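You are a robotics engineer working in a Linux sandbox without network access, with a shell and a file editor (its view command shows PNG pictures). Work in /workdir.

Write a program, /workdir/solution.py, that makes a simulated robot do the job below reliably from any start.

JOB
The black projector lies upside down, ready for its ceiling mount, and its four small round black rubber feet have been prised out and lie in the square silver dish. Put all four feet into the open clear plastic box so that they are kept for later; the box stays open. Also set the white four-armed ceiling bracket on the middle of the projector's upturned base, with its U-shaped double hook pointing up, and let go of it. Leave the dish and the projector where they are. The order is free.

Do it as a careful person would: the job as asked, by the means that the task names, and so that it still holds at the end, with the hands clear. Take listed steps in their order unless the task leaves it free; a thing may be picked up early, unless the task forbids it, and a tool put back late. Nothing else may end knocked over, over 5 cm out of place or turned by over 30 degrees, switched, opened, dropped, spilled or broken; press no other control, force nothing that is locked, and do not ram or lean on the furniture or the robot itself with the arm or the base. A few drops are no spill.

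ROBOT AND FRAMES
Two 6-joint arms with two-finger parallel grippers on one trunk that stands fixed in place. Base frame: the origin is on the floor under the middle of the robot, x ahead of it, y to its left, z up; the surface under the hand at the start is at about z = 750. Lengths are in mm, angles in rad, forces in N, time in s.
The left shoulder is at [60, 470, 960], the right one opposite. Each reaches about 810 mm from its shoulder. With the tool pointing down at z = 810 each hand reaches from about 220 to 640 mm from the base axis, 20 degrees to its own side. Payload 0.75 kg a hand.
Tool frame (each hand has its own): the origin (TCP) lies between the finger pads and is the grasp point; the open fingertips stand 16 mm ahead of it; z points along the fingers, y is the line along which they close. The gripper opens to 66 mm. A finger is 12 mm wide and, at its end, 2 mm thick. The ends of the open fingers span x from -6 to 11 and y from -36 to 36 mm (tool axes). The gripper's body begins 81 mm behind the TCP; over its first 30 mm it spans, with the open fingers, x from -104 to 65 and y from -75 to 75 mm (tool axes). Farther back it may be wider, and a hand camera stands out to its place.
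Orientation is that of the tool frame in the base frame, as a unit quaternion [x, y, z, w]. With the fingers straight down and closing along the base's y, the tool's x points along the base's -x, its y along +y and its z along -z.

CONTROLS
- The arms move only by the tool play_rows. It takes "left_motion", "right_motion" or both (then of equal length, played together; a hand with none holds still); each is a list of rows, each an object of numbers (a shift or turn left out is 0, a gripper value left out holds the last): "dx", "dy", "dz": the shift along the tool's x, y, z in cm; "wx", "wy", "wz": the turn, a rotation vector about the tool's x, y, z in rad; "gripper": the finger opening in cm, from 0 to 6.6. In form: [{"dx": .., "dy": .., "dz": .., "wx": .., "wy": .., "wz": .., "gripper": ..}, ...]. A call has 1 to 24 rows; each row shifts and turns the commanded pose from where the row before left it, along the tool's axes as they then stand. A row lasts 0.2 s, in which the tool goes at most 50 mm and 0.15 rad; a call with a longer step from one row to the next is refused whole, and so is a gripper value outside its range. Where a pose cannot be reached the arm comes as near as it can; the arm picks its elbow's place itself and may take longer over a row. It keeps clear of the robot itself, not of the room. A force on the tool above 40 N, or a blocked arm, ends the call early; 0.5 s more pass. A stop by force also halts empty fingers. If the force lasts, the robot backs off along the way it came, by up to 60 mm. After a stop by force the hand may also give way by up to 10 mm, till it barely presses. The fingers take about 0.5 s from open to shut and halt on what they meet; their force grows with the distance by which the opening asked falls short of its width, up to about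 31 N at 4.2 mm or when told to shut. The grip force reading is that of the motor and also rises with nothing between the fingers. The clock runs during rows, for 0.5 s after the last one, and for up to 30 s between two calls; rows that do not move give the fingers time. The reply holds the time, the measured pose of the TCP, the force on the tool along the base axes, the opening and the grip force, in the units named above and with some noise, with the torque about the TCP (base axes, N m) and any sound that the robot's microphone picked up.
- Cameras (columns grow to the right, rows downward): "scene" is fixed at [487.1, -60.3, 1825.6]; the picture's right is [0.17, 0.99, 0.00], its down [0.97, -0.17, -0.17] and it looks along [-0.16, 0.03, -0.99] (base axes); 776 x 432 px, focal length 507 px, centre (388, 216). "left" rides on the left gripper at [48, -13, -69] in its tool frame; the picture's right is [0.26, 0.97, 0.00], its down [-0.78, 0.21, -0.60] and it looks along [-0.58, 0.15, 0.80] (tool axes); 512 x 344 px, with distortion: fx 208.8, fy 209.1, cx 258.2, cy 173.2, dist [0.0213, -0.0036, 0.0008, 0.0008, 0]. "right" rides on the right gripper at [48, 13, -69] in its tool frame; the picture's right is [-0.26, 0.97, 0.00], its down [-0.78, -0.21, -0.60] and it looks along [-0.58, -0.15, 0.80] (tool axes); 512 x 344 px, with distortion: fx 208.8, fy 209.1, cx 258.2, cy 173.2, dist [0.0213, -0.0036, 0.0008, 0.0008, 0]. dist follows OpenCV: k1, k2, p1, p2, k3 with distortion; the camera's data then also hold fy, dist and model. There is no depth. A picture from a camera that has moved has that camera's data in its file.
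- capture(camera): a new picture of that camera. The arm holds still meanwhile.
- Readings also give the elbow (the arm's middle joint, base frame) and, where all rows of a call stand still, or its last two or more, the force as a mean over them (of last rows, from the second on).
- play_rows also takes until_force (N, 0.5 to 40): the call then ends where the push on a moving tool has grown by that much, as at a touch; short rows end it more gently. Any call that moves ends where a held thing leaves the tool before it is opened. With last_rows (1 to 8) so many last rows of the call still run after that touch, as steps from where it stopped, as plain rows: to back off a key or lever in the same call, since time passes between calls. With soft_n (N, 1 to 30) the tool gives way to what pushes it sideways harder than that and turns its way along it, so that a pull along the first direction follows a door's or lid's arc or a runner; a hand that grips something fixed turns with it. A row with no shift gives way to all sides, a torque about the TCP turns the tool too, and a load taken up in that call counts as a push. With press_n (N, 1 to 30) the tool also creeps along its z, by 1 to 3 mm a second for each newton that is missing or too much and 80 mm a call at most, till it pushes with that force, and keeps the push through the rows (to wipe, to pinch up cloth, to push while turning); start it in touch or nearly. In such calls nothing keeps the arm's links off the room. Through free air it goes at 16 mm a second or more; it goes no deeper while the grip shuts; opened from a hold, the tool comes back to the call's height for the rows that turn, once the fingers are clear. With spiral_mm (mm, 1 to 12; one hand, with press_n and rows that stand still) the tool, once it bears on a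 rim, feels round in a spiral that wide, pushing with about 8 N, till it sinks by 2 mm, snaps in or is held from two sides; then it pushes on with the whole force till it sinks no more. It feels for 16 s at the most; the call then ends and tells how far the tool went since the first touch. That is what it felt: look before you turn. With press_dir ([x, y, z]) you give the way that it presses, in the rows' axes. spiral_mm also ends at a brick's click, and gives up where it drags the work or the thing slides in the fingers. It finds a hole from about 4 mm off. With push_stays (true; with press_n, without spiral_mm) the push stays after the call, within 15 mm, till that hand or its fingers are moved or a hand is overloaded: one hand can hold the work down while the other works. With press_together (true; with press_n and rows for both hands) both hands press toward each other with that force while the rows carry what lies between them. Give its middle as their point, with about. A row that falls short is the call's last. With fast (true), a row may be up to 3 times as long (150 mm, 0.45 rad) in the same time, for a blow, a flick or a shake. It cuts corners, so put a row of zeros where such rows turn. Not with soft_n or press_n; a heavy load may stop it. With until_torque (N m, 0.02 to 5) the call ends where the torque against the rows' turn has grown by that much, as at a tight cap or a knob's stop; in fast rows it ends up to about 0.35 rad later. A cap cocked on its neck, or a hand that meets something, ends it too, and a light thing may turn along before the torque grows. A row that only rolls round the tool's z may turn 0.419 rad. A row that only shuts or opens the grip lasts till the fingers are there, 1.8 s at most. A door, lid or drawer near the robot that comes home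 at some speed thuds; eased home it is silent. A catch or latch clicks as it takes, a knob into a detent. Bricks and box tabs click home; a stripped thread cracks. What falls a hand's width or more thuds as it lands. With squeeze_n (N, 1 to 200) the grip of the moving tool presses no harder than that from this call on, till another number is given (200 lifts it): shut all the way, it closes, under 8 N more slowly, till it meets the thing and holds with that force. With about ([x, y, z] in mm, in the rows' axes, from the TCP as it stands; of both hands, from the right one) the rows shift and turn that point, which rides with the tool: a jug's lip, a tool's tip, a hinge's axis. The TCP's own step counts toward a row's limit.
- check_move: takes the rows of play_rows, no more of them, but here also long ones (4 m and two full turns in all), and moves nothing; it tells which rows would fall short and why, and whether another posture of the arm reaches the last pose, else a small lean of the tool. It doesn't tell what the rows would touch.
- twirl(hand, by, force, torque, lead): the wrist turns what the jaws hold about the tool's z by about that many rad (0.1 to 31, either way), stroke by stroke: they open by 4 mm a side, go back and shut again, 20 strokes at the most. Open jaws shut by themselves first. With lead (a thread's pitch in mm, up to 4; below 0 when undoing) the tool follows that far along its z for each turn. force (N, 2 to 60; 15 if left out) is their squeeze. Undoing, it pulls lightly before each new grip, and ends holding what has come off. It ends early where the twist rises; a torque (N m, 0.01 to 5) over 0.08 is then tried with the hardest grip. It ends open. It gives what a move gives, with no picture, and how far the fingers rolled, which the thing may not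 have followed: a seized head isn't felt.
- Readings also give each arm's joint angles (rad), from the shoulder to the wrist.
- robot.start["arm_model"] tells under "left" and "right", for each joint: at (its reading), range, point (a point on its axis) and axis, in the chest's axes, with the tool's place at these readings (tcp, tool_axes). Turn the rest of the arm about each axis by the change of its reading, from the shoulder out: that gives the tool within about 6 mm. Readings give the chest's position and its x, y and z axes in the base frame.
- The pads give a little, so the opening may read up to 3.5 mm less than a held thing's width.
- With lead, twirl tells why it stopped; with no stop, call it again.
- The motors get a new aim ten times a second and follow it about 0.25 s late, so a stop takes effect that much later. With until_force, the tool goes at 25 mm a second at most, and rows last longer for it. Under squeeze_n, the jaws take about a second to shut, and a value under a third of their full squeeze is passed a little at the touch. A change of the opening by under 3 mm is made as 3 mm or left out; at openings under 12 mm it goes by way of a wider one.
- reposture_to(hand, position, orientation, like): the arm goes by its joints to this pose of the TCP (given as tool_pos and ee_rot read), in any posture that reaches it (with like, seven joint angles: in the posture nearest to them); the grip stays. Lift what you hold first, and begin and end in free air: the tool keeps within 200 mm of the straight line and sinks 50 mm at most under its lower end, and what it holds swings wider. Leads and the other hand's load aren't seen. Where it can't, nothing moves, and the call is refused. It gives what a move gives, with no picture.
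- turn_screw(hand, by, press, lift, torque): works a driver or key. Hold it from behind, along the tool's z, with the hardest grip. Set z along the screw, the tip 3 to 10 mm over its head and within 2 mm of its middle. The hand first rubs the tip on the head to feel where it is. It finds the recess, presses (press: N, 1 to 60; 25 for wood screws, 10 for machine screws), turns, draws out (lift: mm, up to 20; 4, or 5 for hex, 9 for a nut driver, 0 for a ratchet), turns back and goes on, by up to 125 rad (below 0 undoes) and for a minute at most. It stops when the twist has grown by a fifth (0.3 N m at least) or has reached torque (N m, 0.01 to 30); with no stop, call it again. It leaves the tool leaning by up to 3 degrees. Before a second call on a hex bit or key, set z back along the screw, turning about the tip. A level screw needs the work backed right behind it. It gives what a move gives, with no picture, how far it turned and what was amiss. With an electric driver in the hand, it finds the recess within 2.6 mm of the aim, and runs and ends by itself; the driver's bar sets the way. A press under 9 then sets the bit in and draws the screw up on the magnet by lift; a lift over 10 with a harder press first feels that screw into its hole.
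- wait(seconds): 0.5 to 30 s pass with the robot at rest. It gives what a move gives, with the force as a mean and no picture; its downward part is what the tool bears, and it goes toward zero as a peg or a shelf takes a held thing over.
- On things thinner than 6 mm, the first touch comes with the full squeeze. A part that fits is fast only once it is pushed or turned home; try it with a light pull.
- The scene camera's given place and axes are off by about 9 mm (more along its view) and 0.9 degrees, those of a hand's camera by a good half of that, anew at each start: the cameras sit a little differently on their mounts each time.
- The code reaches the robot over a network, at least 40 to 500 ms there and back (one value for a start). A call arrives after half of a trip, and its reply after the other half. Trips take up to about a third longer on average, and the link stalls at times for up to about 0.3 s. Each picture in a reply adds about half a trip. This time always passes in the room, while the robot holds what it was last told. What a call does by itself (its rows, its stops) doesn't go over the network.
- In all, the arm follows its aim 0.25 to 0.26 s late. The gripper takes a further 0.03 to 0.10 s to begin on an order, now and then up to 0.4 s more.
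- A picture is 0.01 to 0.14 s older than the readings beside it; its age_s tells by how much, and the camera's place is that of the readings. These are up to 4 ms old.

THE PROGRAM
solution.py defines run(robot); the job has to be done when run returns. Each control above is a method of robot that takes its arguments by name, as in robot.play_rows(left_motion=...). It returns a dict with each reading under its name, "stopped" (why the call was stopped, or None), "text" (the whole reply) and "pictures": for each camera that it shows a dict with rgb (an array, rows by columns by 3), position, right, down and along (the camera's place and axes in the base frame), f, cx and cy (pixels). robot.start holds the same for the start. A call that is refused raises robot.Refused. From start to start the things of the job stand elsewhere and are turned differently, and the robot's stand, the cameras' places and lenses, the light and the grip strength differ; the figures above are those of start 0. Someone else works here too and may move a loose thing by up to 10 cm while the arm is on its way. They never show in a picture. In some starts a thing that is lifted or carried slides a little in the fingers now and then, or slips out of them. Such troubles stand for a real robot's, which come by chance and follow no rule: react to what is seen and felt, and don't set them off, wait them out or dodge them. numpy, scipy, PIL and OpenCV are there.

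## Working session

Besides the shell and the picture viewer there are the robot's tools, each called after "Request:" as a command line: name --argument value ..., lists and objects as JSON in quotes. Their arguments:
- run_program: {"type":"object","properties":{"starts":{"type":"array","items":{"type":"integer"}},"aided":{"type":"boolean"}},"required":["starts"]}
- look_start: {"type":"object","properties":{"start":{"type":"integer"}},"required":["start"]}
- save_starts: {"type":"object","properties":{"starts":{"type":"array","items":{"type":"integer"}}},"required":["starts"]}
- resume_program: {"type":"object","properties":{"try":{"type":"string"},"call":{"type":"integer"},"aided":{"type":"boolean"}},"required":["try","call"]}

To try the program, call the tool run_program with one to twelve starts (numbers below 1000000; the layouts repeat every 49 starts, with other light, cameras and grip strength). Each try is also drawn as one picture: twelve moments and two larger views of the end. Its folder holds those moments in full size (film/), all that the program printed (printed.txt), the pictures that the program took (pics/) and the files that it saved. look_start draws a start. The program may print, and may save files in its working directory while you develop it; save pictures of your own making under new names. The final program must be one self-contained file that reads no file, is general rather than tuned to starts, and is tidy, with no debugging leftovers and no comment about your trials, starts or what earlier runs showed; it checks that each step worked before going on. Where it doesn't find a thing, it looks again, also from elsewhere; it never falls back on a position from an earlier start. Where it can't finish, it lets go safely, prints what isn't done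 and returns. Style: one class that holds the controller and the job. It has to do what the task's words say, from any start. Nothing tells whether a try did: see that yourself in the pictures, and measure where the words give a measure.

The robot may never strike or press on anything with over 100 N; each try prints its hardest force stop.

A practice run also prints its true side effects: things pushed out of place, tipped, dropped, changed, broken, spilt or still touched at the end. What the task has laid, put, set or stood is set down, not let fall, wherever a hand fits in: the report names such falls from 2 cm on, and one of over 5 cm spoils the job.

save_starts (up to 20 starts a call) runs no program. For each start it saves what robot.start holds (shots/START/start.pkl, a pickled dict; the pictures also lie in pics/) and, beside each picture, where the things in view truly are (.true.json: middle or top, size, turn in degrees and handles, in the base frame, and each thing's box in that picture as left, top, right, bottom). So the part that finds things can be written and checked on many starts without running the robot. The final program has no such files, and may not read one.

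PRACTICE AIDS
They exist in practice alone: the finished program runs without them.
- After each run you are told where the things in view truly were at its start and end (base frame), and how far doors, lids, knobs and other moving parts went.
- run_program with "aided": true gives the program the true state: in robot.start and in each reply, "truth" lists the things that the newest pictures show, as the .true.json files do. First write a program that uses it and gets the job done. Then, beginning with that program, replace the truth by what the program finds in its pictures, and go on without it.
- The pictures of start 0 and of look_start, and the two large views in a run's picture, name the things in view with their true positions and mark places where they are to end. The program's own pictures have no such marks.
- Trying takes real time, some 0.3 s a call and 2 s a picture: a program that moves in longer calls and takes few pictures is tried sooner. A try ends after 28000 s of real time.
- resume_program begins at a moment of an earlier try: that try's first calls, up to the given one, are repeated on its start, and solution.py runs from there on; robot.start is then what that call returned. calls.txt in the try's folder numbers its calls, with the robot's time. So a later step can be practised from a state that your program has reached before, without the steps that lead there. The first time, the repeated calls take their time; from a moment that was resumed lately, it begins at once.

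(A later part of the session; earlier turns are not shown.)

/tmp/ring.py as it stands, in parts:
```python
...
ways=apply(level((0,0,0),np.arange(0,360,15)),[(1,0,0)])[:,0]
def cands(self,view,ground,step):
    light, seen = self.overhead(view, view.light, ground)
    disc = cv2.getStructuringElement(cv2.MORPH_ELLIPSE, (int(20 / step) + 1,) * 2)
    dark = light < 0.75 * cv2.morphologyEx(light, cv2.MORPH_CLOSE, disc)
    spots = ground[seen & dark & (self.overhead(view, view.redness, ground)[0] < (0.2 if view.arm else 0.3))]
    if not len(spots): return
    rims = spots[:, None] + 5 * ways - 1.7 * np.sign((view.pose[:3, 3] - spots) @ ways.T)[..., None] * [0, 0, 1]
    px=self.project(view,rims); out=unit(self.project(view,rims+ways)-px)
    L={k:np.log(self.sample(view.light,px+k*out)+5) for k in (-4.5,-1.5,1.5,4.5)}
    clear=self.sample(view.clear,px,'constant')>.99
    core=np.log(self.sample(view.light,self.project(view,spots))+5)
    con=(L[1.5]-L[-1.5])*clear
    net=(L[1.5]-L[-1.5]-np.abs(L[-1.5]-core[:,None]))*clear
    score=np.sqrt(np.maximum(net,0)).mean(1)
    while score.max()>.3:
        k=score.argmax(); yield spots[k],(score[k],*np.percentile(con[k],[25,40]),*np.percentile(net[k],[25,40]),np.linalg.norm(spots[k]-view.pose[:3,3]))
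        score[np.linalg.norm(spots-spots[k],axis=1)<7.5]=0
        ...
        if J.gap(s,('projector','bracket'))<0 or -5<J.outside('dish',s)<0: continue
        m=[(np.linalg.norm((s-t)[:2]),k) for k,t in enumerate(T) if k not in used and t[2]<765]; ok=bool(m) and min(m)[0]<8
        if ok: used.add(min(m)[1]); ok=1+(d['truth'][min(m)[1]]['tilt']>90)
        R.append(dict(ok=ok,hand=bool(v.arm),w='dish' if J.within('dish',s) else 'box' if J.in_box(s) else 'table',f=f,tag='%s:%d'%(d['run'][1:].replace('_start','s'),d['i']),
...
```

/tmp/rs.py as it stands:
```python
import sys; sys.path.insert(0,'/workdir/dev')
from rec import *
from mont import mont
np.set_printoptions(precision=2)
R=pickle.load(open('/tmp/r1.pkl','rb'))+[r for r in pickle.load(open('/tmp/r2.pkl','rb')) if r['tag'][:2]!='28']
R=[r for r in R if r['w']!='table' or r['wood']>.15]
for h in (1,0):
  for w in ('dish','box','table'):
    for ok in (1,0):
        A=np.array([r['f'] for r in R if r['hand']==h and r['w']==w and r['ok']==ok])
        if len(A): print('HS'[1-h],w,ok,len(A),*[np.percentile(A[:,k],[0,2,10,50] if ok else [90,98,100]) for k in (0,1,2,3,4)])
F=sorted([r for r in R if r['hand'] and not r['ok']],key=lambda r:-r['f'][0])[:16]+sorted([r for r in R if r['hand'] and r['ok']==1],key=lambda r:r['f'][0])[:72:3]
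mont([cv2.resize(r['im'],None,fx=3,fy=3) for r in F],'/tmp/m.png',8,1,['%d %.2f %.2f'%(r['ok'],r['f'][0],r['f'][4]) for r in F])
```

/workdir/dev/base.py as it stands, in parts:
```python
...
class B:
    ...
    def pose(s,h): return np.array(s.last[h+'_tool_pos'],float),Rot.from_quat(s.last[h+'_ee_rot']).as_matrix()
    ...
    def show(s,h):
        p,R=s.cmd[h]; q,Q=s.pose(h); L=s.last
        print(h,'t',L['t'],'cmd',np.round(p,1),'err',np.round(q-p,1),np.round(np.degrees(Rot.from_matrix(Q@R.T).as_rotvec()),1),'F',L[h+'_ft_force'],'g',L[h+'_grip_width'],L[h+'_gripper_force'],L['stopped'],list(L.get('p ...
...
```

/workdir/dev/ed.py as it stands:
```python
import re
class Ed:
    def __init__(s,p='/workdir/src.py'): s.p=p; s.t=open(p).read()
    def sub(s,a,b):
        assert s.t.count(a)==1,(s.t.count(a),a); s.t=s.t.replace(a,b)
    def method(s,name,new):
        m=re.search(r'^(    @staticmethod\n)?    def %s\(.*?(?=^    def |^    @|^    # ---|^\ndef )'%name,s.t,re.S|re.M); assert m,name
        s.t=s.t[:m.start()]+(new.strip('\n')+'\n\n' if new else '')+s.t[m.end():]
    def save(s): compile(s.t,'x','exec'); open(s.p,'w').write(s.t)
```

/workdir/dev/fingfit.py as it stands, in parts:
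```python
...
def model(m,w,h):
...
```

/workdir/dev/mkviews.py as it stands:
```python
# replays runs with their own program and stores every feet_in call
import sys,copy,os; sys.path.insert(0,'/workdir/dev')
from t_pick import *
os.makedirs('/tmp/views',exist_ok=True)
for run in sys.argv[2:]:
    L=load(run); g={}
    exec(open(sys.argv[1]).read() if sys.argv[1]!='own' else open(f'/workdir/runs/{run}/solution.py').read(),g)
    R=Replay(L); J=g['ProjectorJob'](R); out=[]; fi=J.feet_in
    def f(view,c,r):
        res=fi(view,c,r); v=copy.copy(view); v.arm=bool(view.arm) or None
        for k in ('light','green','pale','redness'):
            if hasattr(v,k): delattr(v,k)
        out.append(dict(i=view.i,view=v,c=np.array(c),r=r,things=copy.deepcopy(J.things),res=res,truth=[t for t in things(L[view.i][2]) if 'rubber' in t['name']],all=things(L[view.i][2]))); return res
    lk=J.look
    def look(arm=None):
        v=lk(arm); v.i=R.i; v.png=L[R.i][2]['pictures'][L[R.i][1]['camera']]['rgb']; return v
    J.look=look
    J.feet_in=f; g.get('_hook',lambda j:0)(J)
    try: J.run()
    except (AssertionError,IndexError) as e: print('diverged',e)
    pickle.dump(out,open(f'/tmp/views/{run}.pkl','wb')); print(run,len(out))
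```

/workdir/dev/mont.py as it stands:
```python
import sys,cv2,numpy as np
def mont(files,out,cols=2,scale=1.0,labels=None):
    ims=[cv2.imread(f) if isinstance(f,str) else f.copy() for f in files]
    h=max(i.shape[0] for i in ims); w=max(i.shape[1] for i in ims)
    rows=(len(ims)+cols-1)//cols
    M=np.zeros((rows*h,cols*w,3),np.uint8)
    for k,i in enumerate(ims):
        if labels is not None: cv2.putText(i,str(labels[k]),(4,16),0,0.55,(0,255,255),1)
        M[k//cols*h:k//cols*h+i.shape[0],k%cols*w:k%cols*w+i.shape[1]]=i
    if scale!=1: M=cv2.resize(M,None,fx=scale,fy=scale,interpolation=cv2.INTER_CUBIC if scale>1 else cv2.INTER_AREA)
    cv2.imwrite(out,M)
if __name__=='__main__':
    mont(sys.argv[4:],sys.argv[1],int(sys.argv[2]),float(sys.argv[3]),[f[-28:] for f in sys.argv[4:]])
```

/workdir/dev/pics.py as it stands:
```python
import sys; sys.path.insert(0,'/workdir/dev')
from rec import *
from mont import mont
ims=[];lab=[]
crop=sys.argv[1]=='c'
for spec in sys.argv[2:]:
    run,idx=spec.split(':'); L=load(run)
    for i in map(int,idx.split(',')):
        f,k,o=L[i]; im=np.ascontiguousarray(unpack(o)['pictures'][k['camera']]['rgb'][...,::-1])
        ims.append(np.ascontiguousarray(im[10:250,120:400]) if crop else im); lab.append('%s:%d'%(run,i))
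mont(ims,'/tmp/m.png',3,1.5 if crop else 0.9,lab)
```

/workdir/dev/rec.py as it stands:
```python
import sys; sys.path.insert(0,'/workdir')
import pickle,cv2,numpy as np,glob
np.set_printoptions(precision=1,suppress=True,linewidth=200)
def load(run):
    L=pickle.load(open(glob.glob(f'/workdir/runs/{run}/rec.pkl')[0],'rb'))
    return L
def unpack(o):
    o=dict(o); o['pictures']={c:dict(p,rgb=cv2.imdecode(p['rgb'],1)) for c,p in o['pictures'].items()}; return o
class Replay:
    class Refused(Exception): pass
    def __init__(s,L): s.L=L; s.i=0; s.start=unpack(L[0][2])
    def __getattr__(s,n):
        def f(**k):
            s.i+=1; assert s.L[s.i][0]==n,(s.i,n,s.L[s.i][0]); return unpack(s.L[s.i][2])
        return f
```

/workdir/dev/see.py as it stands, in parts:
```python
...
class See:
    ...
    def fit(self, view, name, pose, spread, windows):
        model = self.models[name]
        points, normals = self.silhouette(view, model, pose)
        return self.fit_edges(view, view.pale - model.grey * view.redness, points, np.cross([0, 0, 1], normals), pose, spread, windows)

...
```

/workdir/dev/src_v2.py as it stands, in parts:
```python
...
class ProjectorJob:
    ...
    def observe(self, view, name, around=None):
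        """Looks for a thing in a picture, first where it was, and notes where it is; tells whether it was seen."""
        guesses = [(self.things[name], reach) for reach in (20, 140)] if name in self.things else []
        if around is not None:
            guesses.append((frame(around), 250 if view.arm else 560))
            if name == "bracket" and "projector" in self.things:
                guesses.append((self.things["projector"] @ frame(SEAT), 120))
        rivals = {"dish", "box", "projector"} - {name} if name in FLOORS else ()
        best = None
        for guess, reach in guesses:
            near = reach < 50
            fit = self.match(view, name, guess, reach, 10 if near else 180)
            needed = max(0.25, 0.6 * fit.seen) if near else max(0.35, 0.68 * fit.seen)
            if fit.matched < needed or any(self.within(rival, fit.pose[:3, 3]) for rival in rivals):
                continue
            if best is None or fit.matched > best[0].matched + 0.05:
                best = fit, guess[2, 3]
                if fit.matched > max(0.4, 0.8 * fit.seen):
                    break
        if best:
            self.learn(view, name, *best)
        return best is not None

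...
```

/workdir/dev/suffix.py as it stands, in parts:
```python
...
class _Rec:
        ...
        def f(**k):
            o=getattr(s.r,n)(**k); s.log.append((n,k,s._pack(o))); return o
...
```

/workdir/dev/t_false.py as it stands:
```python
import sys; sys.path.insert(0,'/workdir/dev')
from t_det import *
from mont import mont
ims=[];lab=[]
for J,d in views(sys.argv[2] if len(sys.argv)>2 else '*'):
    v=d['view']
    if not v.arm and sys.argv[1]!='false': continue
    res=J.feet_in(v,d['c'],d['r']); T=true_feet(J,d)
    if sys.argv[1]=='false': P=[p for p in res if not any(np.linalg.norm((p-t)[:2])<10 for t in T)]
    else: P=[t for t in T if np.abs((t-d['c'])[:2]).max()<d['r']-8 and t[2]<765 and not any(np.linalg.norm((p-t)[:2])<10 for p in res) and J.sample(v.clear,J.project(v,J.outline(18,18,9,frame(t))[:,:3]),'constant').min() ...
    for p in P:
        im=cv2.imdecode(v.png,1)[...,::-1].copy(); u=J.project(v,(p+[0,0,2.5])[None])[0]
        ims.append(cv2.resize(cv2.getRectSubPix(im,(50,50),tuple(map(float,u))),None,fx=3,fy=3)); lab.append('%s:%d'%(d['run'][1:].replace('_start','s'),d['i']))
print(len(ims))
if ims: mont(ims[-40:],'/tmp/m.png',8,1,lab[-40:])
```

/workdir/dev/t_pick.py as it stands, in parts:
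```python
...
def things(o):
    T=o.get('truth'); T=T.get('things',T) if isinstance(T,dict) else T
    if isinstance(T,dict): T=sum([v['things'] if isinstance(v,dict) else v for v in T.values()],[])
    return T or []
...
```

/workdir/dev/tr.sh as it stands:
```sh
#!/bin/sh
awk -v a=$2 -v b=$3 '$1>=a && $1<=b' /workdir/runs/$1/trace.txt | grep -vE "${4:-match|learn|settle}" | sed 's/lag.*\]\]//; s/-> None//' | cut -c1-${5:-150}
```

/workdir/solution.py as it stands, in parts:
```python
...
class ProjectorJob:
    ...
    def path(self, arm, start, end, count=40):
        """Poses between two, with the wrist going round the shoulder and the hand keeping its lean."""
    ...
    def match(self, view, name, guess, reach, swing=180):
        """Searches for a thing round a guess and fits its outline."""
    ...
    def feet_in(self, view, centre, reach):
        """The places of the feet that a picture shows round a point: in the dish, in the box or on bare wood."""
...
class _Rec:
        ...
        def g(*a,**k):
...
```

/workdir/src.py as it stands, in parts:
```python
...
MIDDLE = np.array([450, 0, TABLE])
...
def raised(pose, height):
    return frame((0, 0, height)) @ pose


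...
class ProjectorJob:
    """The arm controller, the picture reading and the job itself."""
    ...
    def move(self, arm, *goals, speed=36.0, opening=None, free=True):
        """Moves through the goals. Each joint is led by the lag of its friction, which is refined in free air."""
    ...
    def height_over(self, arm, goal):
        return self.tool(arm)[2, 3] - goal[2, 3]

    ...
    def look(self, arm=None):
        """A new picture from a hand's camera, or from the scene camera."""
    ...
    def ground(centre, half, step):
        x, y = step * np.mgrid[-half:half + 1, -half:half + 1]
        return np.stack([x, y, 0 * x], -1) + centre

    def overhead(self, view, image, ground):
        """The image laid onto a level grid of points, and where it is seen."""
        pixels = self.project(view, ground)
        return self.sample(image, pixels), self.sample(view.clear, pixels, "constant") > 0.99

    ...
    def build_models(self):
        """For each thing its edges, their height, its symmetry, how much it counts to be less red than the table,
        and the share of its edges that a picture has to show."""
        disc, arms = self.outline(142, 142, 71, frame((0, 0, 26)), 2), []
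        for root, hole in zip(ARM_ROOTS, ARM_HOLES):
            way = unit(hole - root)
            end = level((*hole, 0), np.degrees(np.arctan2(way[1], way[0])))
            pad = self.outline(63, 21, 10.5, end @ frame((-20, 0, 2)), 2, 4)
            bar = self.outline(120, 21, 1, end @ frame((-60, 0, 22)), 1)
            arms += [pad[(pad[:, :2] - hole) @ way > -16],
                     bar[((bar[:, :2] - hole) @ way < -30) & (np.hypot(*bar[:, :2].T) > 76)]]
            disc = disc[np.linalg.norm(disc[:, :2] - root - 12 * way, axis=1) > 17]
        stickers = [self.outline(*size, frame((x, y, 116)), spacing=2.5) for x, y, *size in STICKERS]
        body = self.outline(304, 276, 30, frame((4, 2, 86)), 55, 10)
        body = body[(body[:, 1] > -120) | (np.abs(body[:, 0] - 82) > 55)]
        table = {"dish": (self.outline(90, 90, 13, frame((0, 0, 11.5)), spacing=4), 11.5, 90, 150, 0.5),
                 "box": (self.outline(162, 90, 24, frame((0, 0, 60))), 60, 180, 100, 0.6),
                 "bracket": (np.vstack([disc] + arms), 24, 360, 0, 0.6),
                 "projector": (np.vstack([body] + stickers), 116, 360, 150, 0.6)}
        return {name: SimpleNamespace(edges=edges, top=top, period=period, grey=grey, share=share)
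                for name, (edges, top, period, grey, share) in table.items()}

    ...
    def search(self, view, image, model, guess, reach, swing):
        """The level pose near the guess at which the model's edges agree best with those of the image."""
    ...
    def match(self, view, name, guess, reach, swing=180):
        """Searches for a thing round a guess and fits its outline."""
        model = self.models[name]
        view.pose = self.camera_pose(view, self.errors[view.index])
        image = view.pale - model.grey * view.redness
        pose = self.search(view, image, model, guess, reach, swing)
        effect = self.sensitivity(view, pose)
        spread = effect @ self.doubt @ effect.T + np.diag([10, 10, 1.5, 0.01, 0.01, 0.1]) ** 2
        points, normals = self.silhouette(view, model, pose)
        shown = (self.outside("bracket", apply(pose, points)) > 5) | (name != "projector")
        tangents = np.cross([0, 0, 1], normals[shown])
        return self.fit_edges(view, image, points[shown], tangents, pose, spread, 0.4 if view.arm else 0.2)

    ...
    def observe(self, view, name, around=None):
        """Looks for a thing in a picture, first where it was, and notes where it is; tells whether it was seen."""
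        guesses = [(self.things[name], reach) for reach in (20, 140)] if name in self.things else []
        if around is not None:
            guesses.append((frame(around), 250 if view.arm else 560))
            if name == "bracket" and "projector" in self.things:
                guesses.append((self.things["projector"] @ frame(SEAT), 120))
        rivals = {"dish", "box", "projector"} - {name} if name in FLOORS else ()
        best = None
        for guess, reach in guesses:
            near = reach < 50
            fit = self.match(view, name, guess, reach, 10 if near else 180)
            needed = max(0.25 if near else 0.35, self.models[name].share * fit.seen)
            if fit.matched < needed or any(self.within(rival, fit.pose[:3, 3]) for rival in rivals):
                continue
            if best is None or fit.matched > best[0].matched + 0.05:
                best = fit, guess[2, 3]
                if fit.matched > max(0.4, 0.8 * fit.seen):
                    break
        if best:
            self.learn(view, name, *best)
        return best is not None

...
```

```bash
cd /workdir && export OMP_NUM_THREADS=1; sh dev/tr.sh 030_start72 33 43 | sed 's/  */ /g'; sh dev/tr.sh 030_start61 33 39 | sed 's/  */ /g'; python3 dev/pics.py c 030_start61:34,40,83 
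```

```text
 33 feet_in(viewR, [357.2, -22.6, 754.0], 110) -> ([353.7, -71.4, 754.0], [317.3, -71.4, 754.0], [317.8, -35.4, 754.0])
 33 move(R, <361.6 -22.1 792.3 y6.4 t0.0>) err [-1.4, 0.2, 1.4] rot 0.1 g 21.7
 35 feet_in(viewR, [357.1, -22.6, 754.0], 110) -> ([318.0, -34.9, 754.0], [354.0, -71.3, 754.0], [317.6, -71.3, 754.0])
 35 grip(R, 0) -> 0.0
 36 move(R, <359.3 -24.1 785.3 y6.4 t0.0>) err [-0.3, 0.7, -1.1] rot 0.3 g 0.0
 37 touch_down(R, <359.3 -24.1 775.3 y6.4 t0.0>, 0.5, 0.0) 
 37 move(R, <359.3 -24.1 775.8 y6.4 t0.0>) err [-0.2, -1.5, -1.7] rot 0.4 g 0.0
 38 move(R, <359.3 -24.1 774.7 y6.4 t0.0>) err [1.0, 0.7, 1.7] rot 0.1 g 0.0
 39 move(R, <359.3 -24.1 773.7 y6.4 t0.0>) err [0.5, -1.1, -2.0] rot 0.5 g 0.0
 40 move(R, <359.3 -24.1 772.6 y6.4 t0.0>) err [1.3, 0.2, 2.5] rot 0.3 g 0.0
 41 move(R, <350.3 -33.4 772.6 y6.4 t0.3>) err [2.0, 0.6, 1.6] rot 0.3 g 0.0
 42 move(R, <352.3 -32.9 804.3 y6.3 t0.5>) err [0.8, 0.7, 3.1] rot 0.2 g 0.0
 43 stow_foot() -> False
 43 inspect(R, dish, (-10, 0, 100), 57.7, 66.0) -> viewR
 43 move(R, <318.6 -61.5 861.5 y57.7 t0.0>) err [0.9, -0.5, -2.0] rot 0.0 g 65.5
 33 feet_in(viewR, [328.4, -60.0, 750.0], 60) -> ([358.6, -30.6, 754.0], [346.3, -78.6, 754.0], [309.7, -78.1, 754.0], [310.2, -41.9, 754.0])
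 33 pick_foot(R, [358.6, -30.6, 754.0]) -> False
 33 move(R, <363.1 -31.0 792.3 y-4.2 t0.0>) err [1.5, -0.7, -0.4] rot 0.2 g 22.0
 35 feet_in(viewR, [373.7, -26.6, 754.0], 110) -> ([361.0, -27.5, 754.0], [349.3, -75.2, 754.0], [312.9, -75.2, 754.0], [313.4, -38.2, 754.0])
 35 move(R, <378.2 -27.0 792.3 y-5.3 t0.0>) err [0.7, 1.1, -0.2] rot 0.2 g 22.0
 37 feet_in(viewR, [351.4, -26.1, 754.0], 110) -> ([350.2, -74.2, 754.0], [313.3, -74.7, 754.0])
 37 move(R, <355.9 -26.4 792.3 y-3.3 t0.0>) err [0.8, 1.8, 1.1] rot 0.1 g 22.0
 39 feet_in(viewR, [351.4, -26.1, 754.0], 110) -> ([350.4, -74.2, 754.0], [314.4, -37.7, 754.0], [313.9, -74.2, 754.0])
 39 stow_foot() -> False
 39 inspect(R, dish, (-10, 0, 100), 57.8, 66.0) -> viewR
 39 move(R, <316.0 -64.1 861.5 y57.8 t0.0>) err [0.7, -1.2, -2.0] rot 0.2 g 66.1
```

View /tmp/m.png

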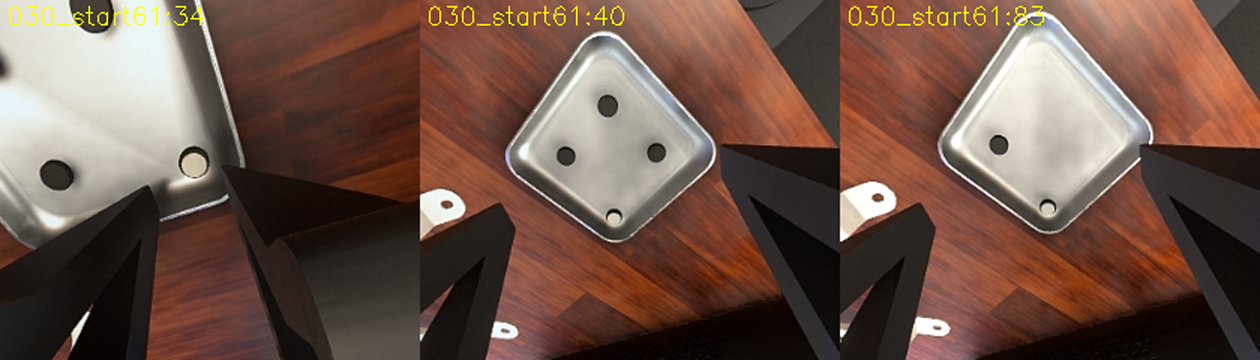

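```bash
cd /workdir && export OMP_NUM_THREADS=1; for r in 030_start72 030_start61; do sh dev/tr.sh $r 31 39 xx 260 | grep -E "match|learn" | sed 's/  */ /g; s/viewR, dish, //; s/t0.0//g'; done; python3 - <<'E'
import re,glob,numpy as np
# jumps of the dish between successive hand sightings in normal runs
for p in sorted(glob.glob('/workdir/runs/02[2]_*/trace.txt')+glob.glob('/workdir/runs/018_*/trace.txt')):
    last=None; J=[]
    for l in open(p):
        m=re.search(r'match\(view[RL], dish.*fit\(.* ([\d.]+/[\d.]+)\)',l)
        if m: q=m[1]
        m=re.search(r'learn\(view([RLS]), dish\).* now <(\S+) (\S+)',l)
        if m:
            c=np.array([float(m[2]),float(m[3])])
            if last is not None and m[1]!='S': J.append('%.0f(%s)'%(np.linalg.norm(c-last),q.replace('0.','')))
            last=c
    print(p.split('/')[-2],*J[1::2])
E
```

```text
 31 match(<335.1 -55.8 750.0 y-0.6 >, 20, 10) -> fit(<334.5 -54.9 749.5 y-0.4 t0.2> 0.98/0.98)
 31 learn(viewR, dish) now <334.8 -55.1 750.0 y-0.6 > errs [0.3, -0.1, -0.1, -2.1, -0.9, -1.9]
 33 match(<334.8 -55.1 750.0 y-0.6 >, 20, 10) -> fit(<323.6 -53.4 750.7 y-0.0 t0.1> 0.46/0.55)
 33 learn(viewR, dish) now <324.1 -53.2 750.0 y-0.1 > errs [0.3, 0.0, -0.1, -2.1, -1.0, -2.0]
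 35 match(<324.1 -53.2 750.0 y-0.1 >, 20, 10) -> fit(<323.7 -53.0 750.4 y-0.3 t0.1> 0.40/0.50)
 35 learn(viewR, dish) now <323.9 -53.0 750.0 y-0.3 > errs [0.3, 0.0, -0.1, -2.1, -1.0, -2.0]
 33 match(<330.9 -53.0 750.0 y3.9 >, 20, 10) -> fit(<328.5 -60.1 750.4 y-0.5 t0.3> 0.96/0.96)
 33 learn(viewR, dish) now <328.4 -60.0 750.0 y-0.5 > errs [-1.1, -0.8, 1.0, 1.6, 0.4, -0.6]
 35 match(<328.4 -60.0 750.0 y-0.5 >, 20, 10) -> fit(<341.6 -58.0 752.9 y-0.1 t0.6> 0.36/0.48)
 35 match(<328.4 -60.0 750.0 y-0.5 >, 140, 180) -> fit(<341.6 -58.0 752.9 y-0.1 t0.6> 0.36/0.48)
 35 learn(viewR, dish) now <343.7 -56.2 750.0 y0.0 > errs [-1.2, -0.6, 0.8, 1.6, -0.2, -0.8]
 37 match(<343.7 -56.2 750.0 y0.0 >, 20, 10) -> fit(<320.5 -56.1 751.8 y-0.2 t0.3> 0.44/0.51)
 37 learn(viewR, dish) now <321.3 -55.6 750.0 y-0.1 > errs [-1.2, -0.5, 0.8, 1.6, -0.5, -0.8]
 39 match(<321.3 -55.6 750.0 y-0.1 >, 20, 10) -> fit(<334.1 -64.0 744.9 y-2.3 t1.3> 0.25/0.57)
 39 match(<321.3 -55.6 750.0 y-0.1 >, 140, 180) -> fit(<343.4 -63.1 747.9 y1.9 t0.6> 0.29/0.60)
018_start17 1(15/43) 2(44/44) 1(19/36) 1(13/42) 1(10/38) 1(43/45)
018_start19 3(51/52) 3(55/65) 1(69/69) 1(61/61)
018_start27 9(49/67) 4(46/62) 3(61/62) 2(52/55)
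018_start31 3(54/54) 0(70/70) 1(58/58) 0(51/51)
018_start4 0(48/48) 2(14/48) 1(56/57) 1(95/95) 0(94/94) 2(93/93) 2(95/95) 10(93/93) 1(92/93) 0(94/94) 3(95/95) 1(94/94) 2(94/94) 11(90/90) 4(89/89) 1(95/95) 1(95/95) 1(95/95) 1(95/95) 1(94/94) 1(95/95) 2(94/94)
018_start9 1(63/63) 1(54/54) 1(56/56) 1(54/54) 0(58/58)
022_start11 1(49/51) 0(69/70) 1(56/56) 1(52/52)
022_start13 3(55/55) 1(60/60) 0(70/70) 1(51/51)
022_start17 1(14/43) 11(30/44) 1(90/90) 1(11/38)
022_start20 13(50/63) 6(96/96) 3(95/95) 3(95/95) 2(95/95) 3(98/98) 0(94/94)
022_start4 0(48/48) 1(19/45) 1(55/58) 2(52/52) 1(49/49)
022_start9 2(55/55) 1(67/67) 1(95/95) 0(95/95)
```

```bash
cd /workdir && export OMP_NUM_THREADS=1; cat > dev/t_dish.py <<'E'
import sys,copy; sys.path.insert(0,'/workdir/dev')
from t_pick import *
rows=[]
for run in sys.argv[2:]:
    L=load(run); g={}; exec(open(f'/workdir/runs/{run}/solution.py').read(),g)
    R=Replay(L); J=g['ProjectorJob'](R); ob=J.observe; g['print']=lambda *a:0
    def f(view,name,around=None):
        T=things(L[R.i][2]); D=[t for t in T if 'dish' in t['name']]; F=[np.array(t['centre']) for t in T if 'rubber' in t['name'] and t['centre'][2]<760]
        if name=='dish' and view.arm and D:
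            ft=[p for p in J.feet_in(view,J.things['dish'][:3,3],50)]
            offs=[min((p-t for t in F),key=np.linalg.norm) for p in ft if F]; offs=[o for o in offs if np.linalg.norm(o)<18]
            if offs:
                c=D[0]['centre']+np.median(offs,0); row=[]
                for cap in (999,70,50,35,20):
                    v=copy.copy(view); v.pale=np.minimum(view.pale,cap); m=J.match(v,'dish',J.things['dish'],20,10)
                    row.append((np.linalg.norm((m.pose[:3,3]-c)[:2]),m.matched/(m.seen+1e-6),m.seen,m.pose[2,3]-750))
                rows.append(row)
        return ob(view,name,around)
    J.observe=f; g['_hook'](J)
    def stop(*a): raise IndexError
    if run<'023': J.move_bracket=stop
    try: J.run()
    except (AssertionError,IndexError) as e: pass
pickle.dump(rows,open(sys.argv[1],'wb'))
E
(python3 dev/t_dish.py /tmp/d1.pkl 018_start17 018_start27 022_start17 022_start20 022_start4 022_start11 030_start61 029_start55 & python3 dev/t_dish.py /tmp/d2.pkl 030_start72 029_start72 018_start19 022_start9 022_start13 027_start82 024_start74; wait); python3 - <<'E'
import pickle,numpy as np
np.set_printoptions(precision=2,suppress=True,linewidth=200)
A=np.array(pickle.load(open('/tmp/d1.pkl','rb'))+pickle.load(open('/tmp/d2.pkl','rb')))
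for nm,m in (('close',A[:,2,2]<.78),('far',A[:,2,2]>=.78)):
    for k,cap in enumerate((999,70,50,35,20)):
        a=A[m,k]; ok=a[:,1]>.5
        print(nm,cap,len(a),'accepted',ok.sum(),'wrong',(a[ok,0]>4).sum(),'err',np.percentile(a[ok,0],[50,90,100]),'share',np.percentile(a[:,1],[5,25,50]),'z',np.percentile(a[ok,3],[5,50,95]))
E
```

```text
Traceback (most recent call last):
  File "/workdir/dev/t_dish.py", line 22, in <module>
    try: J.run()
         ~~~~~^^
  File "<string>", line 1050, in run
  File "<string>", line 349, in attempt
  File "<string>", line 697, in find
  File "/workdir/dev/t_dish.py", line 10, in f
    ft=[p for p in J.feet_in(view,J.things['dish'][:3,3],50)]
                                  ~~~~~~~~^^^^^^^^
KeyError: 'dish'
Traceback (most recent call last):
  File "<stdin>", line 3, in <module>
FileNotFoundError: [Errno 2] No such file or directory: '/tmp/d2.pkl'
```

```bash
cd /workdir && export OMP_NUM_THREADS=1; sed -i "s/and view.arm and D:/and view.arm and D and 'dish' in J.things:/" dev/t_dish.py; python3 dev/t_dish.py /tmp/d2.pkl 030_start72 029_start72 018_start19 022_start9 022_start13 027_start82 024_start74; cat > /tmp/ds.py <<'E'
import pickle,numpy as np
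np.set_printoptions(precision=2,suppress=True,linewidth=200)
A=np.array(pickle.load(open('/tmp/d1.pkl','rb'))+pickle.load(open('/tmp/d2.pkl','rb')))
for nm,m in (('close',A[:,2,2]<.78),('far',A[:,2,2]>=.78)):
    for k,cap in enumerate((999,70,50,35,20)):
        a=A[m,k]; ok=a[:,1]>.5
        print(nm,cap,len(a),'accepted',ok.sum(),'wrong',(a[ok,0]>4).sum(),'err',np.percentile(a[ok,0],[50,90,100]),'share',np.percentile(a[:,1],[5,25,50]),'z',np.percentile(a[ok,3],[5,50,95]))
E
python3 /tmp/ds.py; grep -l "survey() -> (projector, box, bracket)" runs/0[12]*/trace.txt
```

```text
close 999 109 accepted 97 wrong 42 err [ 1.26 12.5  36.22] share [0.34 0.77 0.92] z [-2.59  0.15  1.82]
close 70 109 accepted 100 wrong 36 err [ 0.83 11.52 35.17] share [0.36 0.78 0.98] z [-0.92  0.49  2.04]
close 50 109 accepted 99 wrong 24 err [ 0.65 10.42 35.16] share [0.35 0.84 1.  ] z [-0.53  0.74  2.31]
close 35 109 accepted 101 wrong 13 err [ 0.61 11.81 35.21] share [0.48 0.98 1.  ] z [-0.41  0.88  2.25]
close 20 109 accepted 109 wrong 4 err [ 0.61  1.42 35.27] share [0.98 1.   1.  ] z [-0.41  0.86  2.25]
far 999 95 accepted 95 wrong 3 err [0.74 1.67 4.88] share [1. 1. 1.] z [-1.36 -0.14  0.96]
far 70 95 accepted 95 wrong 1 err [0.57 1.52 4.65] share [1. 1. 1.] z [-0.96  0.45  1.68]
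far 50 95 accepted 95 wrong 1 err [0.47 1.32 4.58] share [1. 1. 1.] z [-0.61  0.95  2.05]
far 35 95 accepted 95 wrong 1 err [0.46 1.28 4.55] share [0.99 1.   1.  ] z [-0.46  1.14  2.34]
far 20 95 accepted 95 wrong 1 err [0.53 1.41 4.63] share [1. 1. 1.] z [-0.46  1.03  2.22]
runs/011_start27/trace.txt
runs/017_start14/trace.txt
runs/017_start17/trace.txt
runs/017_start7/trace.txt
runs/018_start19/trace.txt
runs/018_start27/trace.txt
runs/018_start4/trace.txt
runs/018_start9/trace.txt
runs/022_start11/trace.txt
runs/022_start13/trace.txt
runs/022_start17/trace.txt
runs/022_start20/trace.txt
runs/022_start4/trace.txt
runs/022_start9/trace.txt
runs/023_start53/trace.txt
```

```bash
cd /workdir && export OMP_NUM_THREADS=1; python3 - <<'E'
t=open('dev/t_dish.py').read()
t=t.replace("for cap in (999,70,50,35,20):","for cap in (999,30,20,10,-99):").replace("if name=='dish' and view.arm and D and 'dish' in J.things:","""if name=='dish' and not view.arm and D:
            row=[]
            for cap in (999,30,20,10,-99):
                v=copy.copy(view); v.pale=np.minimum(view.pale,cap); m=J.match(v,'dish',J.things['dish'],20,10) if 'dish' in J.things else J.match(v,'dish',g['frame'](g['MIDDLE']),560)
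                row.append('%.0f %.2f/%.2f'%(np.linalg.norm((m.pose[:3,3]-D[0]['centre'])[:2]),m.matched,m.seen))
            if 'dish' not in J.things: print(run,R.i,*row,sep=' | ')
        if name=='dish' and view.arm and D and 'dish' in J.things:""")
open('dev/t_dish.py','w').write(t)
E
sed -i 's/(999,70,50,35,20)/(999,30,20,10,-99)/' /tmp/ds.py
(python3 dev/t_dish.py /tmp/d1.pkl 018_start17 018_start27 022_start17 022_start20 022_start4 022_start11 030_start61 029_start55 & python3 dev/t_dish.py /tmp/d2.pkl 030_start72 029_start72 018_start19 022_start9 022_start13 027_start82 024_start74; wait); python3 /tmp/ds.py
```

```text
030_start72 | 5 | 14 0.95/1.00 | 14 1.00/1.00 | 14 1.00/1.00 | 14 1.00/1.00 | 14 1.00/1.00
029_start72 | 5 | 14 0.95/1.00 | 14 1.00/1.00 | 14 1.00/1.00 | 14 1.00/1.00 | 14 1.00/1.00
018_start19 | 5 | 18 0.57/1.00 | 11 1.00/1.00 | 11 1.00/1.00 | 11 1.00/1.00 | 11 1.00/1.00
018_start19 | 6 | 17 0.58/1.00 | 11 1.00/1.00 | 11 1.00/1.00 | 11 1.00/1.00 | 11 1.00/1.00
022_start9 | 5 | 6 0.68/1.00 | 5 0.98/1.00 | 5 0.98/1.00 | 5 0.98/1.00 | 5 0.98/1.00
022_start13 | 5 | 14 0.74/1.00 | 14 0.98/1.00 | 14 0.98/1.00 | 14 0.98/1.00 | 14 0.98/1.00
027_start82 | 5 | 17 1.00/1.00 | 16 1.00/1.00 | 16 1.00/1.00 | 16 1.00/1.00 | 16 1.00/1.00
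024_start74 | 5 | 14 0.90/1.00 | 14 0.96/1.00 | 14 0.96/1.00 | 14 0.96/1.00 | 14 0.96/1.00
018_start17 | 5 | 16 0.92/1.00 | 16 0.99/1.00 | 16 0.99/1.00 | 16 0.99/1.00 | 16 0.99/1.00
018_start27 | 5 | 18 0.98/1.00 | 18 1.00/1.00 | 18 1.00/1.00 | 18 1.00/1.00 | 18 1.00/1.00
022_start17 | 5 | 16 0.92/1.00 | 16 0.99/1.00 | 16 0.99/1.00 | 16 0.99/1.00 | 16 0.99/1.00
022_start20 | 5 | 5 0.87/1.00 | 5 0.99/1.00 | 5 0.98/1.00 | 5 0.98/1.00 | 5 0.98/1.00
022_start4 | 5 | 11 0.90/1.00 | 11 0.96/1.00 | 11 0.98/1.00 | 11 0.96/1.00 | 11 0.96/1.00
022_start11 | 5 | 4 1.00/1.00 | 4 1.00/1.00 | 4 1.00/1.00 | 4 1.00/1.00 | 4 1.00/1.00
030_start61 | 5 | 21 0.87/1.00 | 21 1.00/1.00 | 21 1.00/1.00 | 21 1.00/1.00 | 21 1.00/1.00
029_start55 | 5 | 27 0.92/1.00 | 29 1.00/1.00 | 30 1.00/1.00 | 29 1.00/1.00 | 29 1.00/1.00
close 999 109 accepted 97 wrong 42 err [ 1.26 12.5  36.22] share [0.34 0.77 0.92] z [-2.59  0.15  1.82]
close 30 109 accepted 107 wrong 6 err [ 0.59  1.46 35.26] share [0.9 1.  1. ] z [-0.4   0.95  2.29]
close 20 109 accepted 109 wrong 4 err [ 0.61  1.42 35.27] share [0.98 1.   1.  ] z [-0.41  0.86  2.25]
close 10 109 accepted 109 wrong 4 err [ 0.59  1.39 35.2 ] share [0.98 1.   1.  ] z [-0.47  0.69  2.1 ]
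close -99 109 accepted 109 wrong 4 err [ 0.59  1.43 35.12] share [0.98 1.   1.  ] z [-0.61  0.63  2.05]
far 999 95 accepted 95 wrong 3 err [0.74 1.67 4.88] share [1. 1. 1.] z [-1.36 -0.14  0.96]
far 30 95 accepted 95 wrong 1 err [0.5  1.3  4.58] share [0.99 1.   1.  ] z [-0.43  1.13  2.35]
far 20 95 accepted 95 wrong 1 err [0.53 1.41 4.63] share [1. 1. 1.] z [-0.46  1.03  2.22]
far 10 95 accepted 95 wrong 2 err [0.56 1.51 4.68] share [1. 1. 1.] z [-0.66  0.65  1.76]
far -99 95 accepted 95 wrong 1 err [0.57 1.52 4.69] share [1. 1. 1.] z [-0.84  0.6   1.7 ]
```

```bash
cd /workdir && export OMP_NUM_THREADS=1; python3 - <<'E'
import sys; sys.path.insert(0,'dev')
from ed import Ed
e=Ed()
e.sub('''        """For each thing its edges, their height, its symmetry, how much it counts to be less red than the table,
        and the share of its edges that a picture has to show."""''','''        """For each thing its edges, their height, its symmetry, and how much it counts to be paler and to be less red
        than the table."""''')
e.sub("11.5, 90, 150, 0.5)","11.5, 90, 0, 150)")
e.sub("60, 180, 100, 0.6)","60, 180, 1, 100)")
e.sub("24, 360, 0, 0.6)","24, 360, 1, 0)")
e.sub("116, 360, 150, 0.6)","116, 360, 1, 150)")
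e.sub("period=period, grey=grey, share=share)","period=period, pale=pale, grey=grey)")
e.sub("(edges, top, period, grey, share)","(edges, top, period, pale, grey)")
e.sub("image = view.pale - model.grey","image = model.pale * view.pale - model.grey")
e.sub("self.models[name].share * fit.seen","0.6 * fit.seen")
e.save()
E
cat dev/t_scene.py dev/t_cling.py; ls shots | tr '\n' ' '
```

```text
import sys,time; sys.path.insert(0,'/workdir/dev')
from geo import *; from mont import mont
from see import *
S=See(); S.models=S.build_models()
N={'dish':'screw dish','box':'food box','bracket':'ceiling bracket','projector':'projector'}
ims=[]
for s in (1,3,9,10,25,27):
    L=pickle.load(open(f'/workdir/runs/007_start{s}/log.pkl','rb')); p=L[0][2]['pictures']['scene']; st,T=start(s)
    c,_=truecam(st['pictures']['scene'],T)
    v=S.view_of(p); v.pose[:3,3]=c[0]; v.pose[:3,:3]=c[1]
    im=cv2.resize(p['rgb'][...,::-1],None,fx=2,fy=2,interpolation=cv2.INTER_CUBIC); o=f'{s} '; U=[]
    for n in N:
        t0=time.time(); P=S.search(v,n,level(450,0,TABLE,0),600,step=4); sc=S.score; P=S.search(v,n,P,60); sc2=S.score
        P,seen,ok=S.fit(v,n,P,[10,10,.1,.01,.01,5],(4,3,2,2)); t=T[N[n]][0]; tu=S.models[n].turn
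        o+=f"| {n} {np.round(P[:2,3]-t['centre'][:2],1)} {(yaw_of(P)-t['yaw']+tu/2)%tu-tu/2:.1f} sc {sc:.2f} {sc2:.2f} q {ok.mean():.2f} "
        for u,k in zip(S.dbg[0],ok): cv2.circle(im,tuple(np.round(u*2+.5).astype(int)),1,(0,255,0) if k else (255,0,255),-1); U.append(u*2)
    U=np.array(U); a=np.maximum(U.min(0)-15,0).astype(int); b=(U.max(0)+15).astype(int); ims.append(im[a[1]:b[1],a[0]:b[0]])
    print(o,round(time.time()-t0,1))
mont(ims,'/tmp/m.png',2)
import sys; sys.path.insert(0,'/workdir/dev')
from t_pick import *
for run in sys.argv[1:]:
    L=load(run); print(run,end='')
    for l in open(f'/workdir/runs/{run}/trace.txt'):
        if re.search(r' peel\(',l): print('\n',' '.join(l.split())[:40],end=' ')
        m=re.match(r'\s*(\d+) +match\(view., dish.*, 9, 5\) -> fit\(<\S+ \S+ (\S+) .*> (\S+)\)',l)
        if m: print('| z',m[2],m[3],'true',[t['centre'][2]-6 for t in things(L[int(m[1])-1][2]) if 'dish' in t['name']],end=' ')
    print()
0 1 10 11 12 13 14 15 16 17 18 19 2 20 21 22 23 24 25 26 27 28 29 3 30 31 32 33 34 4 5 6 7 8 9 
```

```bash
cd /workdir && export OMP_NUM_THREADS=1; cat > dev/t_scene2.py <<'E'
# the survey on the saved starts (arms in view) and on the first parked picture of runs
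import sys,json; sys.path.insert(0,'/workdir/dev')
from t_pick import *
from src import *
from geo import start as gstart
N={'dish':'screw dish','box':'food box','bracket':'ceiling bracket','projector':'projector'}
class One:
    def __init__(s,st): s.start=s.next=st
    def capture(s,camera): return s.next
def show(tag,J,T):
    v=J.look(); o=[]
    for n in ('projector','box','dish','bracket'):
        if not J.observe(v,n,MIDDLE): o.append(n[:3]+'?')
        elif N[n] in T:
            d=np.linalg.norm(J.things[n][:2,3]-T[N[n]][:2])
            if d>40: o.append('%s WRONG %d %s'%(n,d,J.things[n][:2,3].round()))
        else: o.append('%s(untrue %s)'%(n,J.things[n][:2,3].round()))
    print(tag,*o,end='; ',flush=True)
if sys.argv[1]=='shots':
    for s in range(35):
        st,T=gstart(s); show(s,ProjectorJob(One(st)),{k:np.array(v[0]['centre']) for k,v in T.items()})
else:
    done=set()
    for p in sorted(glob.glob('/workdir/runs/0[123]*/rec.pkl'))[::-1]:
        run=p.split('/')[-2]
        if run[4:] in done: continue
        done.add(run[4:]); L=load(run); R=One(unpack(L[0][2])); J=ProjectorJob(R)
        o=next(o for f,k,o in L if f=='capture'); R.next=unpack(o)
        for a in J.arms: a.parked=True
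        show(run[4:],J,{t['name']:np.array(t['centre']) for t in things(o)})
print()
E
(python3 dev/t_scene2.py shots > /tmp/a.txt & python3 dev/t_scene2.py runs; wait; cat /tmp/a.txt)
```

```text
start72; start61; start55; start82; start59; start74; start53; start20; start9; start4; start17; start13; start11; start25; start31; start27; start19; start7; start14; start1; 
0; 1 box?; 2; 3; 4 pro?; 5; 6; 7; 8 dis?; 9; 10; 11; 12; 13; 14; 15; 16; 17; 18; 19; 20; 21 dis?; 22; 23; 24; 25; 26; 27; 28; 29 box?; 30; 31; 32; 33; 34; 
```

```bash
cd /workdir && export OMP_NUM_THREADS=1; python3 - <<'E'
import sys; sys.path.insert(0,'dev')
from ed import Ed
e=Ed()
e.sub('''            self.move(arm, raised(goal, above), speed=10.0, free=False)
            if self.height_over(arm, goal) > above + give:''','''            if self.height_over(arm, goal) > above:
                self.move(arm, raised(goal, above), speed=10.0, free=False)
            if self.height_over(arm, goal) > above + give:''')
e.sub('''        count, labels = cv2.connectedComponents(np.uint8(seen & (np.max(ring, 0) + 10 < 0.85 * face)))
''','''        ringed = (np.max(ring, 0) + 10 < 0.85 * face) | (np.median(ring, 0) + 10 < 0.55 * face)
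        count, labels = cv2.connectedComponents(np.uint8(seen & ringed))
''')
e.save()
E
(python3 dev/mkviews.py own 029_start72 029_start61 >/dev/null & python3 dev/mkviews.py own 030_start61 >/dev/null; wait); python3 dev/t_det.py | grep hand | cut -c1-160;  python3 dev/t_false.py false
```

```text
('hand box', 'MISS') 24 024s55:113 024s55:127 024s55:149 024s55:163 024s55:163 024s55:179 024s55:217 024s55:241 024s55:277 024s55:311 024s55:325 024s55:349 024s
('hand box', 'ok') 467 
('hand dish', 'FALSE') 3 022s17:33 022s17:33 030s61:38
('hand dish', 'MISS') 104 024s55:115 024s55:151 024s55:181 024s55:243 024s55:279 024s55:313 024s55:373 028s61:156 028s61:235 028s72:32 028s72:54 028s72:76 028s7
('hand dish', 'ok') 905 
('hand table', 'FALSE') 10 022s17:9 022s20:116 023s53:168 024s55:127 024s55:163 024s55:255 024s55:291 024s55:325 024s55:385 028s55:247
('hand table', 'MISS') 5 027s59:104 027s59:134 027s59:140 027s59:163 027s59:169
('hand table', 'ok') 15 
56
numpy/_core/_methods.py:134: RuntimeWarning: overflow encountered in reduce
  ret = umr_sum(arr, axis, dtype, out, keepdims, where=where)
numpy/_core/_methods.py:134: RuntimeWarning: overflow encountered in reduce
  ret = umr_sum(arr, axis, dtype, out, keepdims, where=where)
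```

View /tmp/m.png

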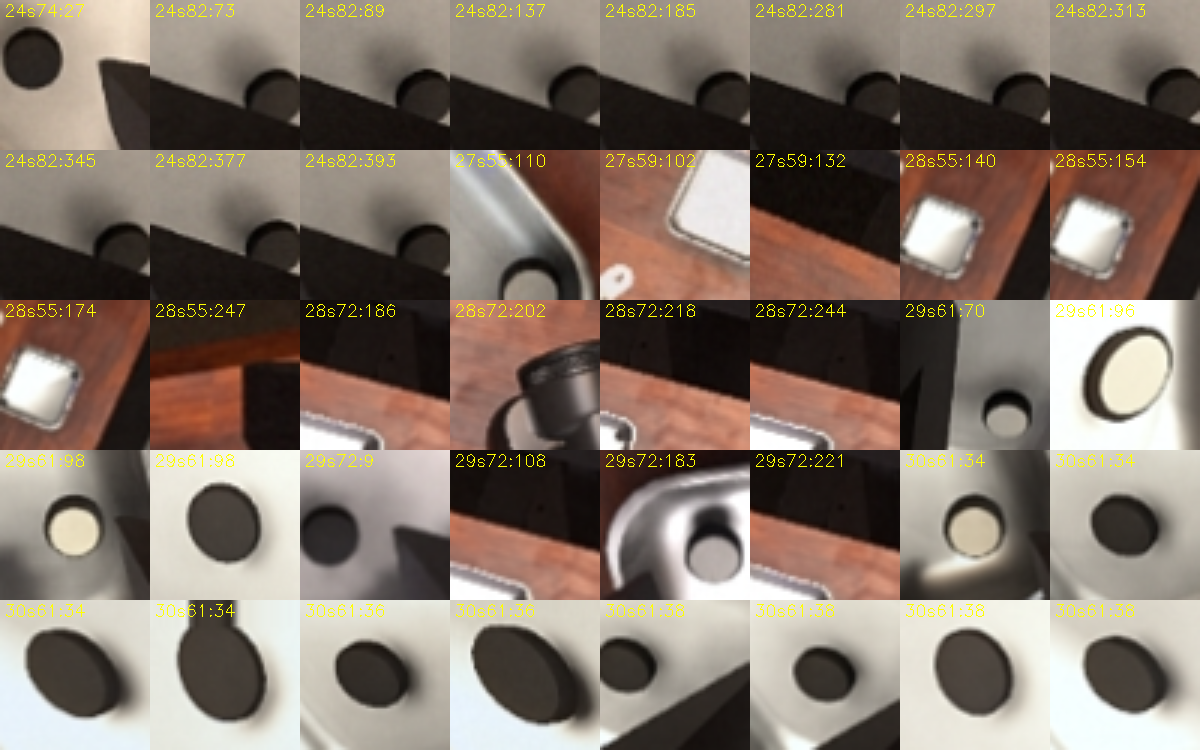

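```bash
cd /workdir && export OMP_NUM_THREADS=1; python3 - <<'E'
t=open('/tmp/ring.py').read()
a=t.index('def cands'); b=t.index('R=[];t0')
t=t[:a]+'''def cands(self,view,ground,step):
    if not view.arm: return
    light, seen = self.overhead(view, np.log(view.light + 5), ground)
    face = cv2.erode(light, cv2.getStructuringElement(cv2.MORPH_ELLIPSE, (int(5 / step) + 1,) * 2))
    score = 0; s2=0
    for spoke in ways[:, :2]:
        line = [np.roll(light, -np.round(r * spoke / step).astype(int), (0, 1)) for r in (4, 4.5, 5, 5.5, 6.5, 7.5, 9)]
        ring=np.min(line[:4], 0); out=np.max(line[4:], 0)
        s2 += np.sqrt(np.maximum(np.minimum(face, out) - ring, 0)) / 24
        score += (np.maximum(face-ring,0)*np.maximum(out-ring,0))**.25/24
    red=self.overhead(view,view.redness,ground)[0]; m=seen&(score>.25)&(red<.25); spots=ground[m]; score=score[m]; s2=s2[m]; red=red[m]; face=face[m]
    while score.max(initial=0)>.25:
        k=score.argmax(); yield spots[k],(score[k],s2[k],red[k],np.exp(face[k]),s2[k])
        score[np.linalg.norm(spots-spots[k],axis=1)<7.5]=0
'''+t[b:]
t=t.replace("if k not in used and t[2]<765]; ok=bool(m) and min(m)[0]<8","if k not in used and t[2]<765 and d['truth'][k]['tilt']>120]; ok=bool(m) and min(m)[0]<14").replace("ok=1+(d['truth'][min(m)[1]]['tilt']>90)","ok=1")
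open('/tmp/ring2.py','w').write(t)
E
(python3 /tmp/ring2.py '0[23][0789]*' /tmp/r1.pkl & python3 /tmp/ring2.py '0[12][2348]_*' /tmp/r2.pkl; wait); python3 /tmp/rs.py
```

```text
470 0.1159721481039169
546 0.11474223363967169
H dish 1 120 [0.31 0.34 0.55 0.68] [0.25 0.27 0.49 0.63] [-0.    0.    0.02  0.06] [ 80.    94.37 173.26 220.42] [0.25 0.27 0.49 0.63]
H dish 0 1144 [0.52 0.6  0.72] [0.37 0.43 0.5 ] [0.11 0.13 0.16] [162.12 209.01 255.58] [0.37 0.43 0.5 ]
H box 1 43 [0.35 0.36 0.44 0.66] [0.31 0.31 0.34 0.53] [0.   0.01 0.04 0.1 ] [130.12 130.72 173.   204.57] [0.31 0.31 0.34 0.53]
H box 0 347 [0.47 0.54 0.64] [0.34 0.41 0.44] [0.18 0.21 0.25] [175.31 194.12 249.26] [0.34 0.41 0.44]
H table 0 157 [0.43 0.48 0.5 ] [0.33 0.38 0.47] [0.25 0.25 0.25] [193.36 232.63 252.36] [0.33 0.38 0.47]
```

View /tmp/m.png

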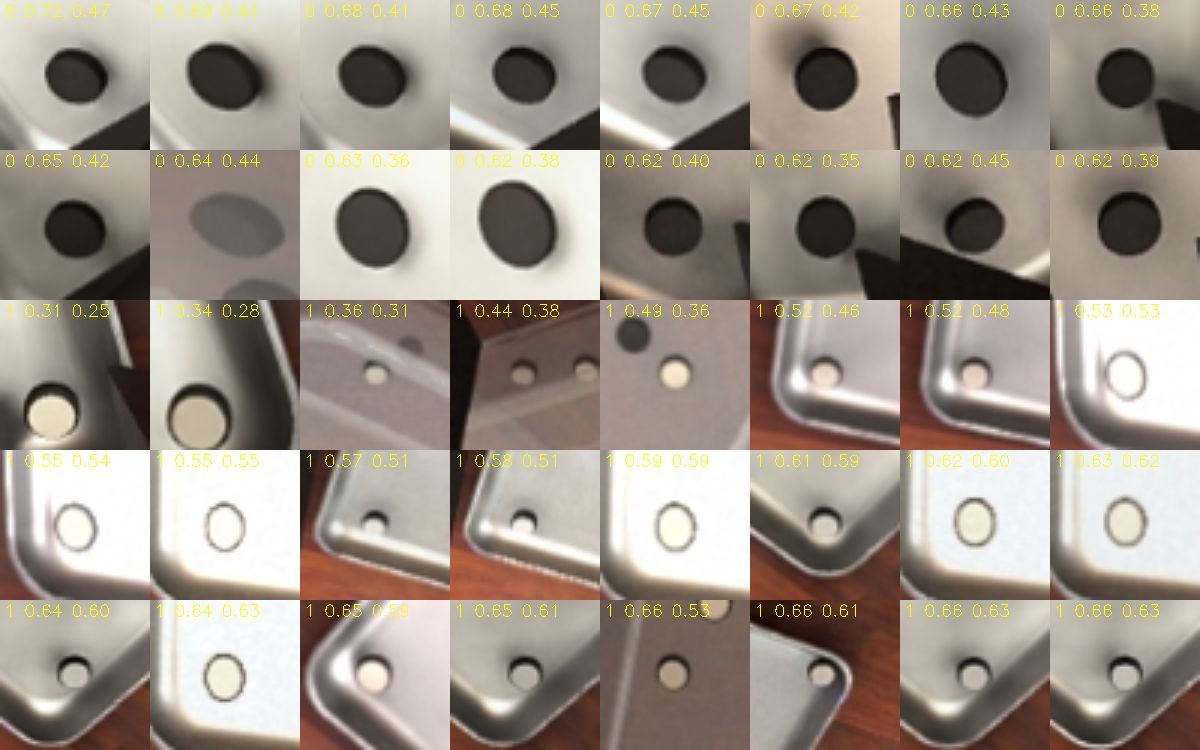

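```bash
cd /workdir && export OMP_NUM_THREADS=1; sed -i "s/^R=\[r for r in R if r\['w'\]!='table' or r\['wood'\]>.15\]/R=[r for r in R if (r['w']!='table' or r['wood']>.15) and r['f'][3]>125]/; s/\[:16\]/[:32]/; s/\[:72:3\]/[:8]/" /tmp/rs.py; python3 /tmp/rs.py | cut -c1-80
```

```text
H dish 1 115 [0.52 0.53 0.57 0.69] [0.46 0.47 0.52 0.63] [-0.    0.    0.02  0.0
H dish 0 232 [0.36 0.48 0.55] [0.31 0.42 0.5 ] [0.05 0.08 0.1 ] [208.94 233.84 2
H box 1 43 [0.35 0.36 0.44 0.66] [0.31 0.31 0.34 0.53] [0.   0.01 0.04 0.1 ] [13
H box 0 196 [0.48 0.55 0.58] [0.37 0.42 0.43] [0.17 0.21 0.21] [182.13 199.1  24
H table 0 113 [0.4  0.48 0.5 ] [0.33 0.39 0.47] [0.25 0.25 0.25] [195.91 233.77 
```

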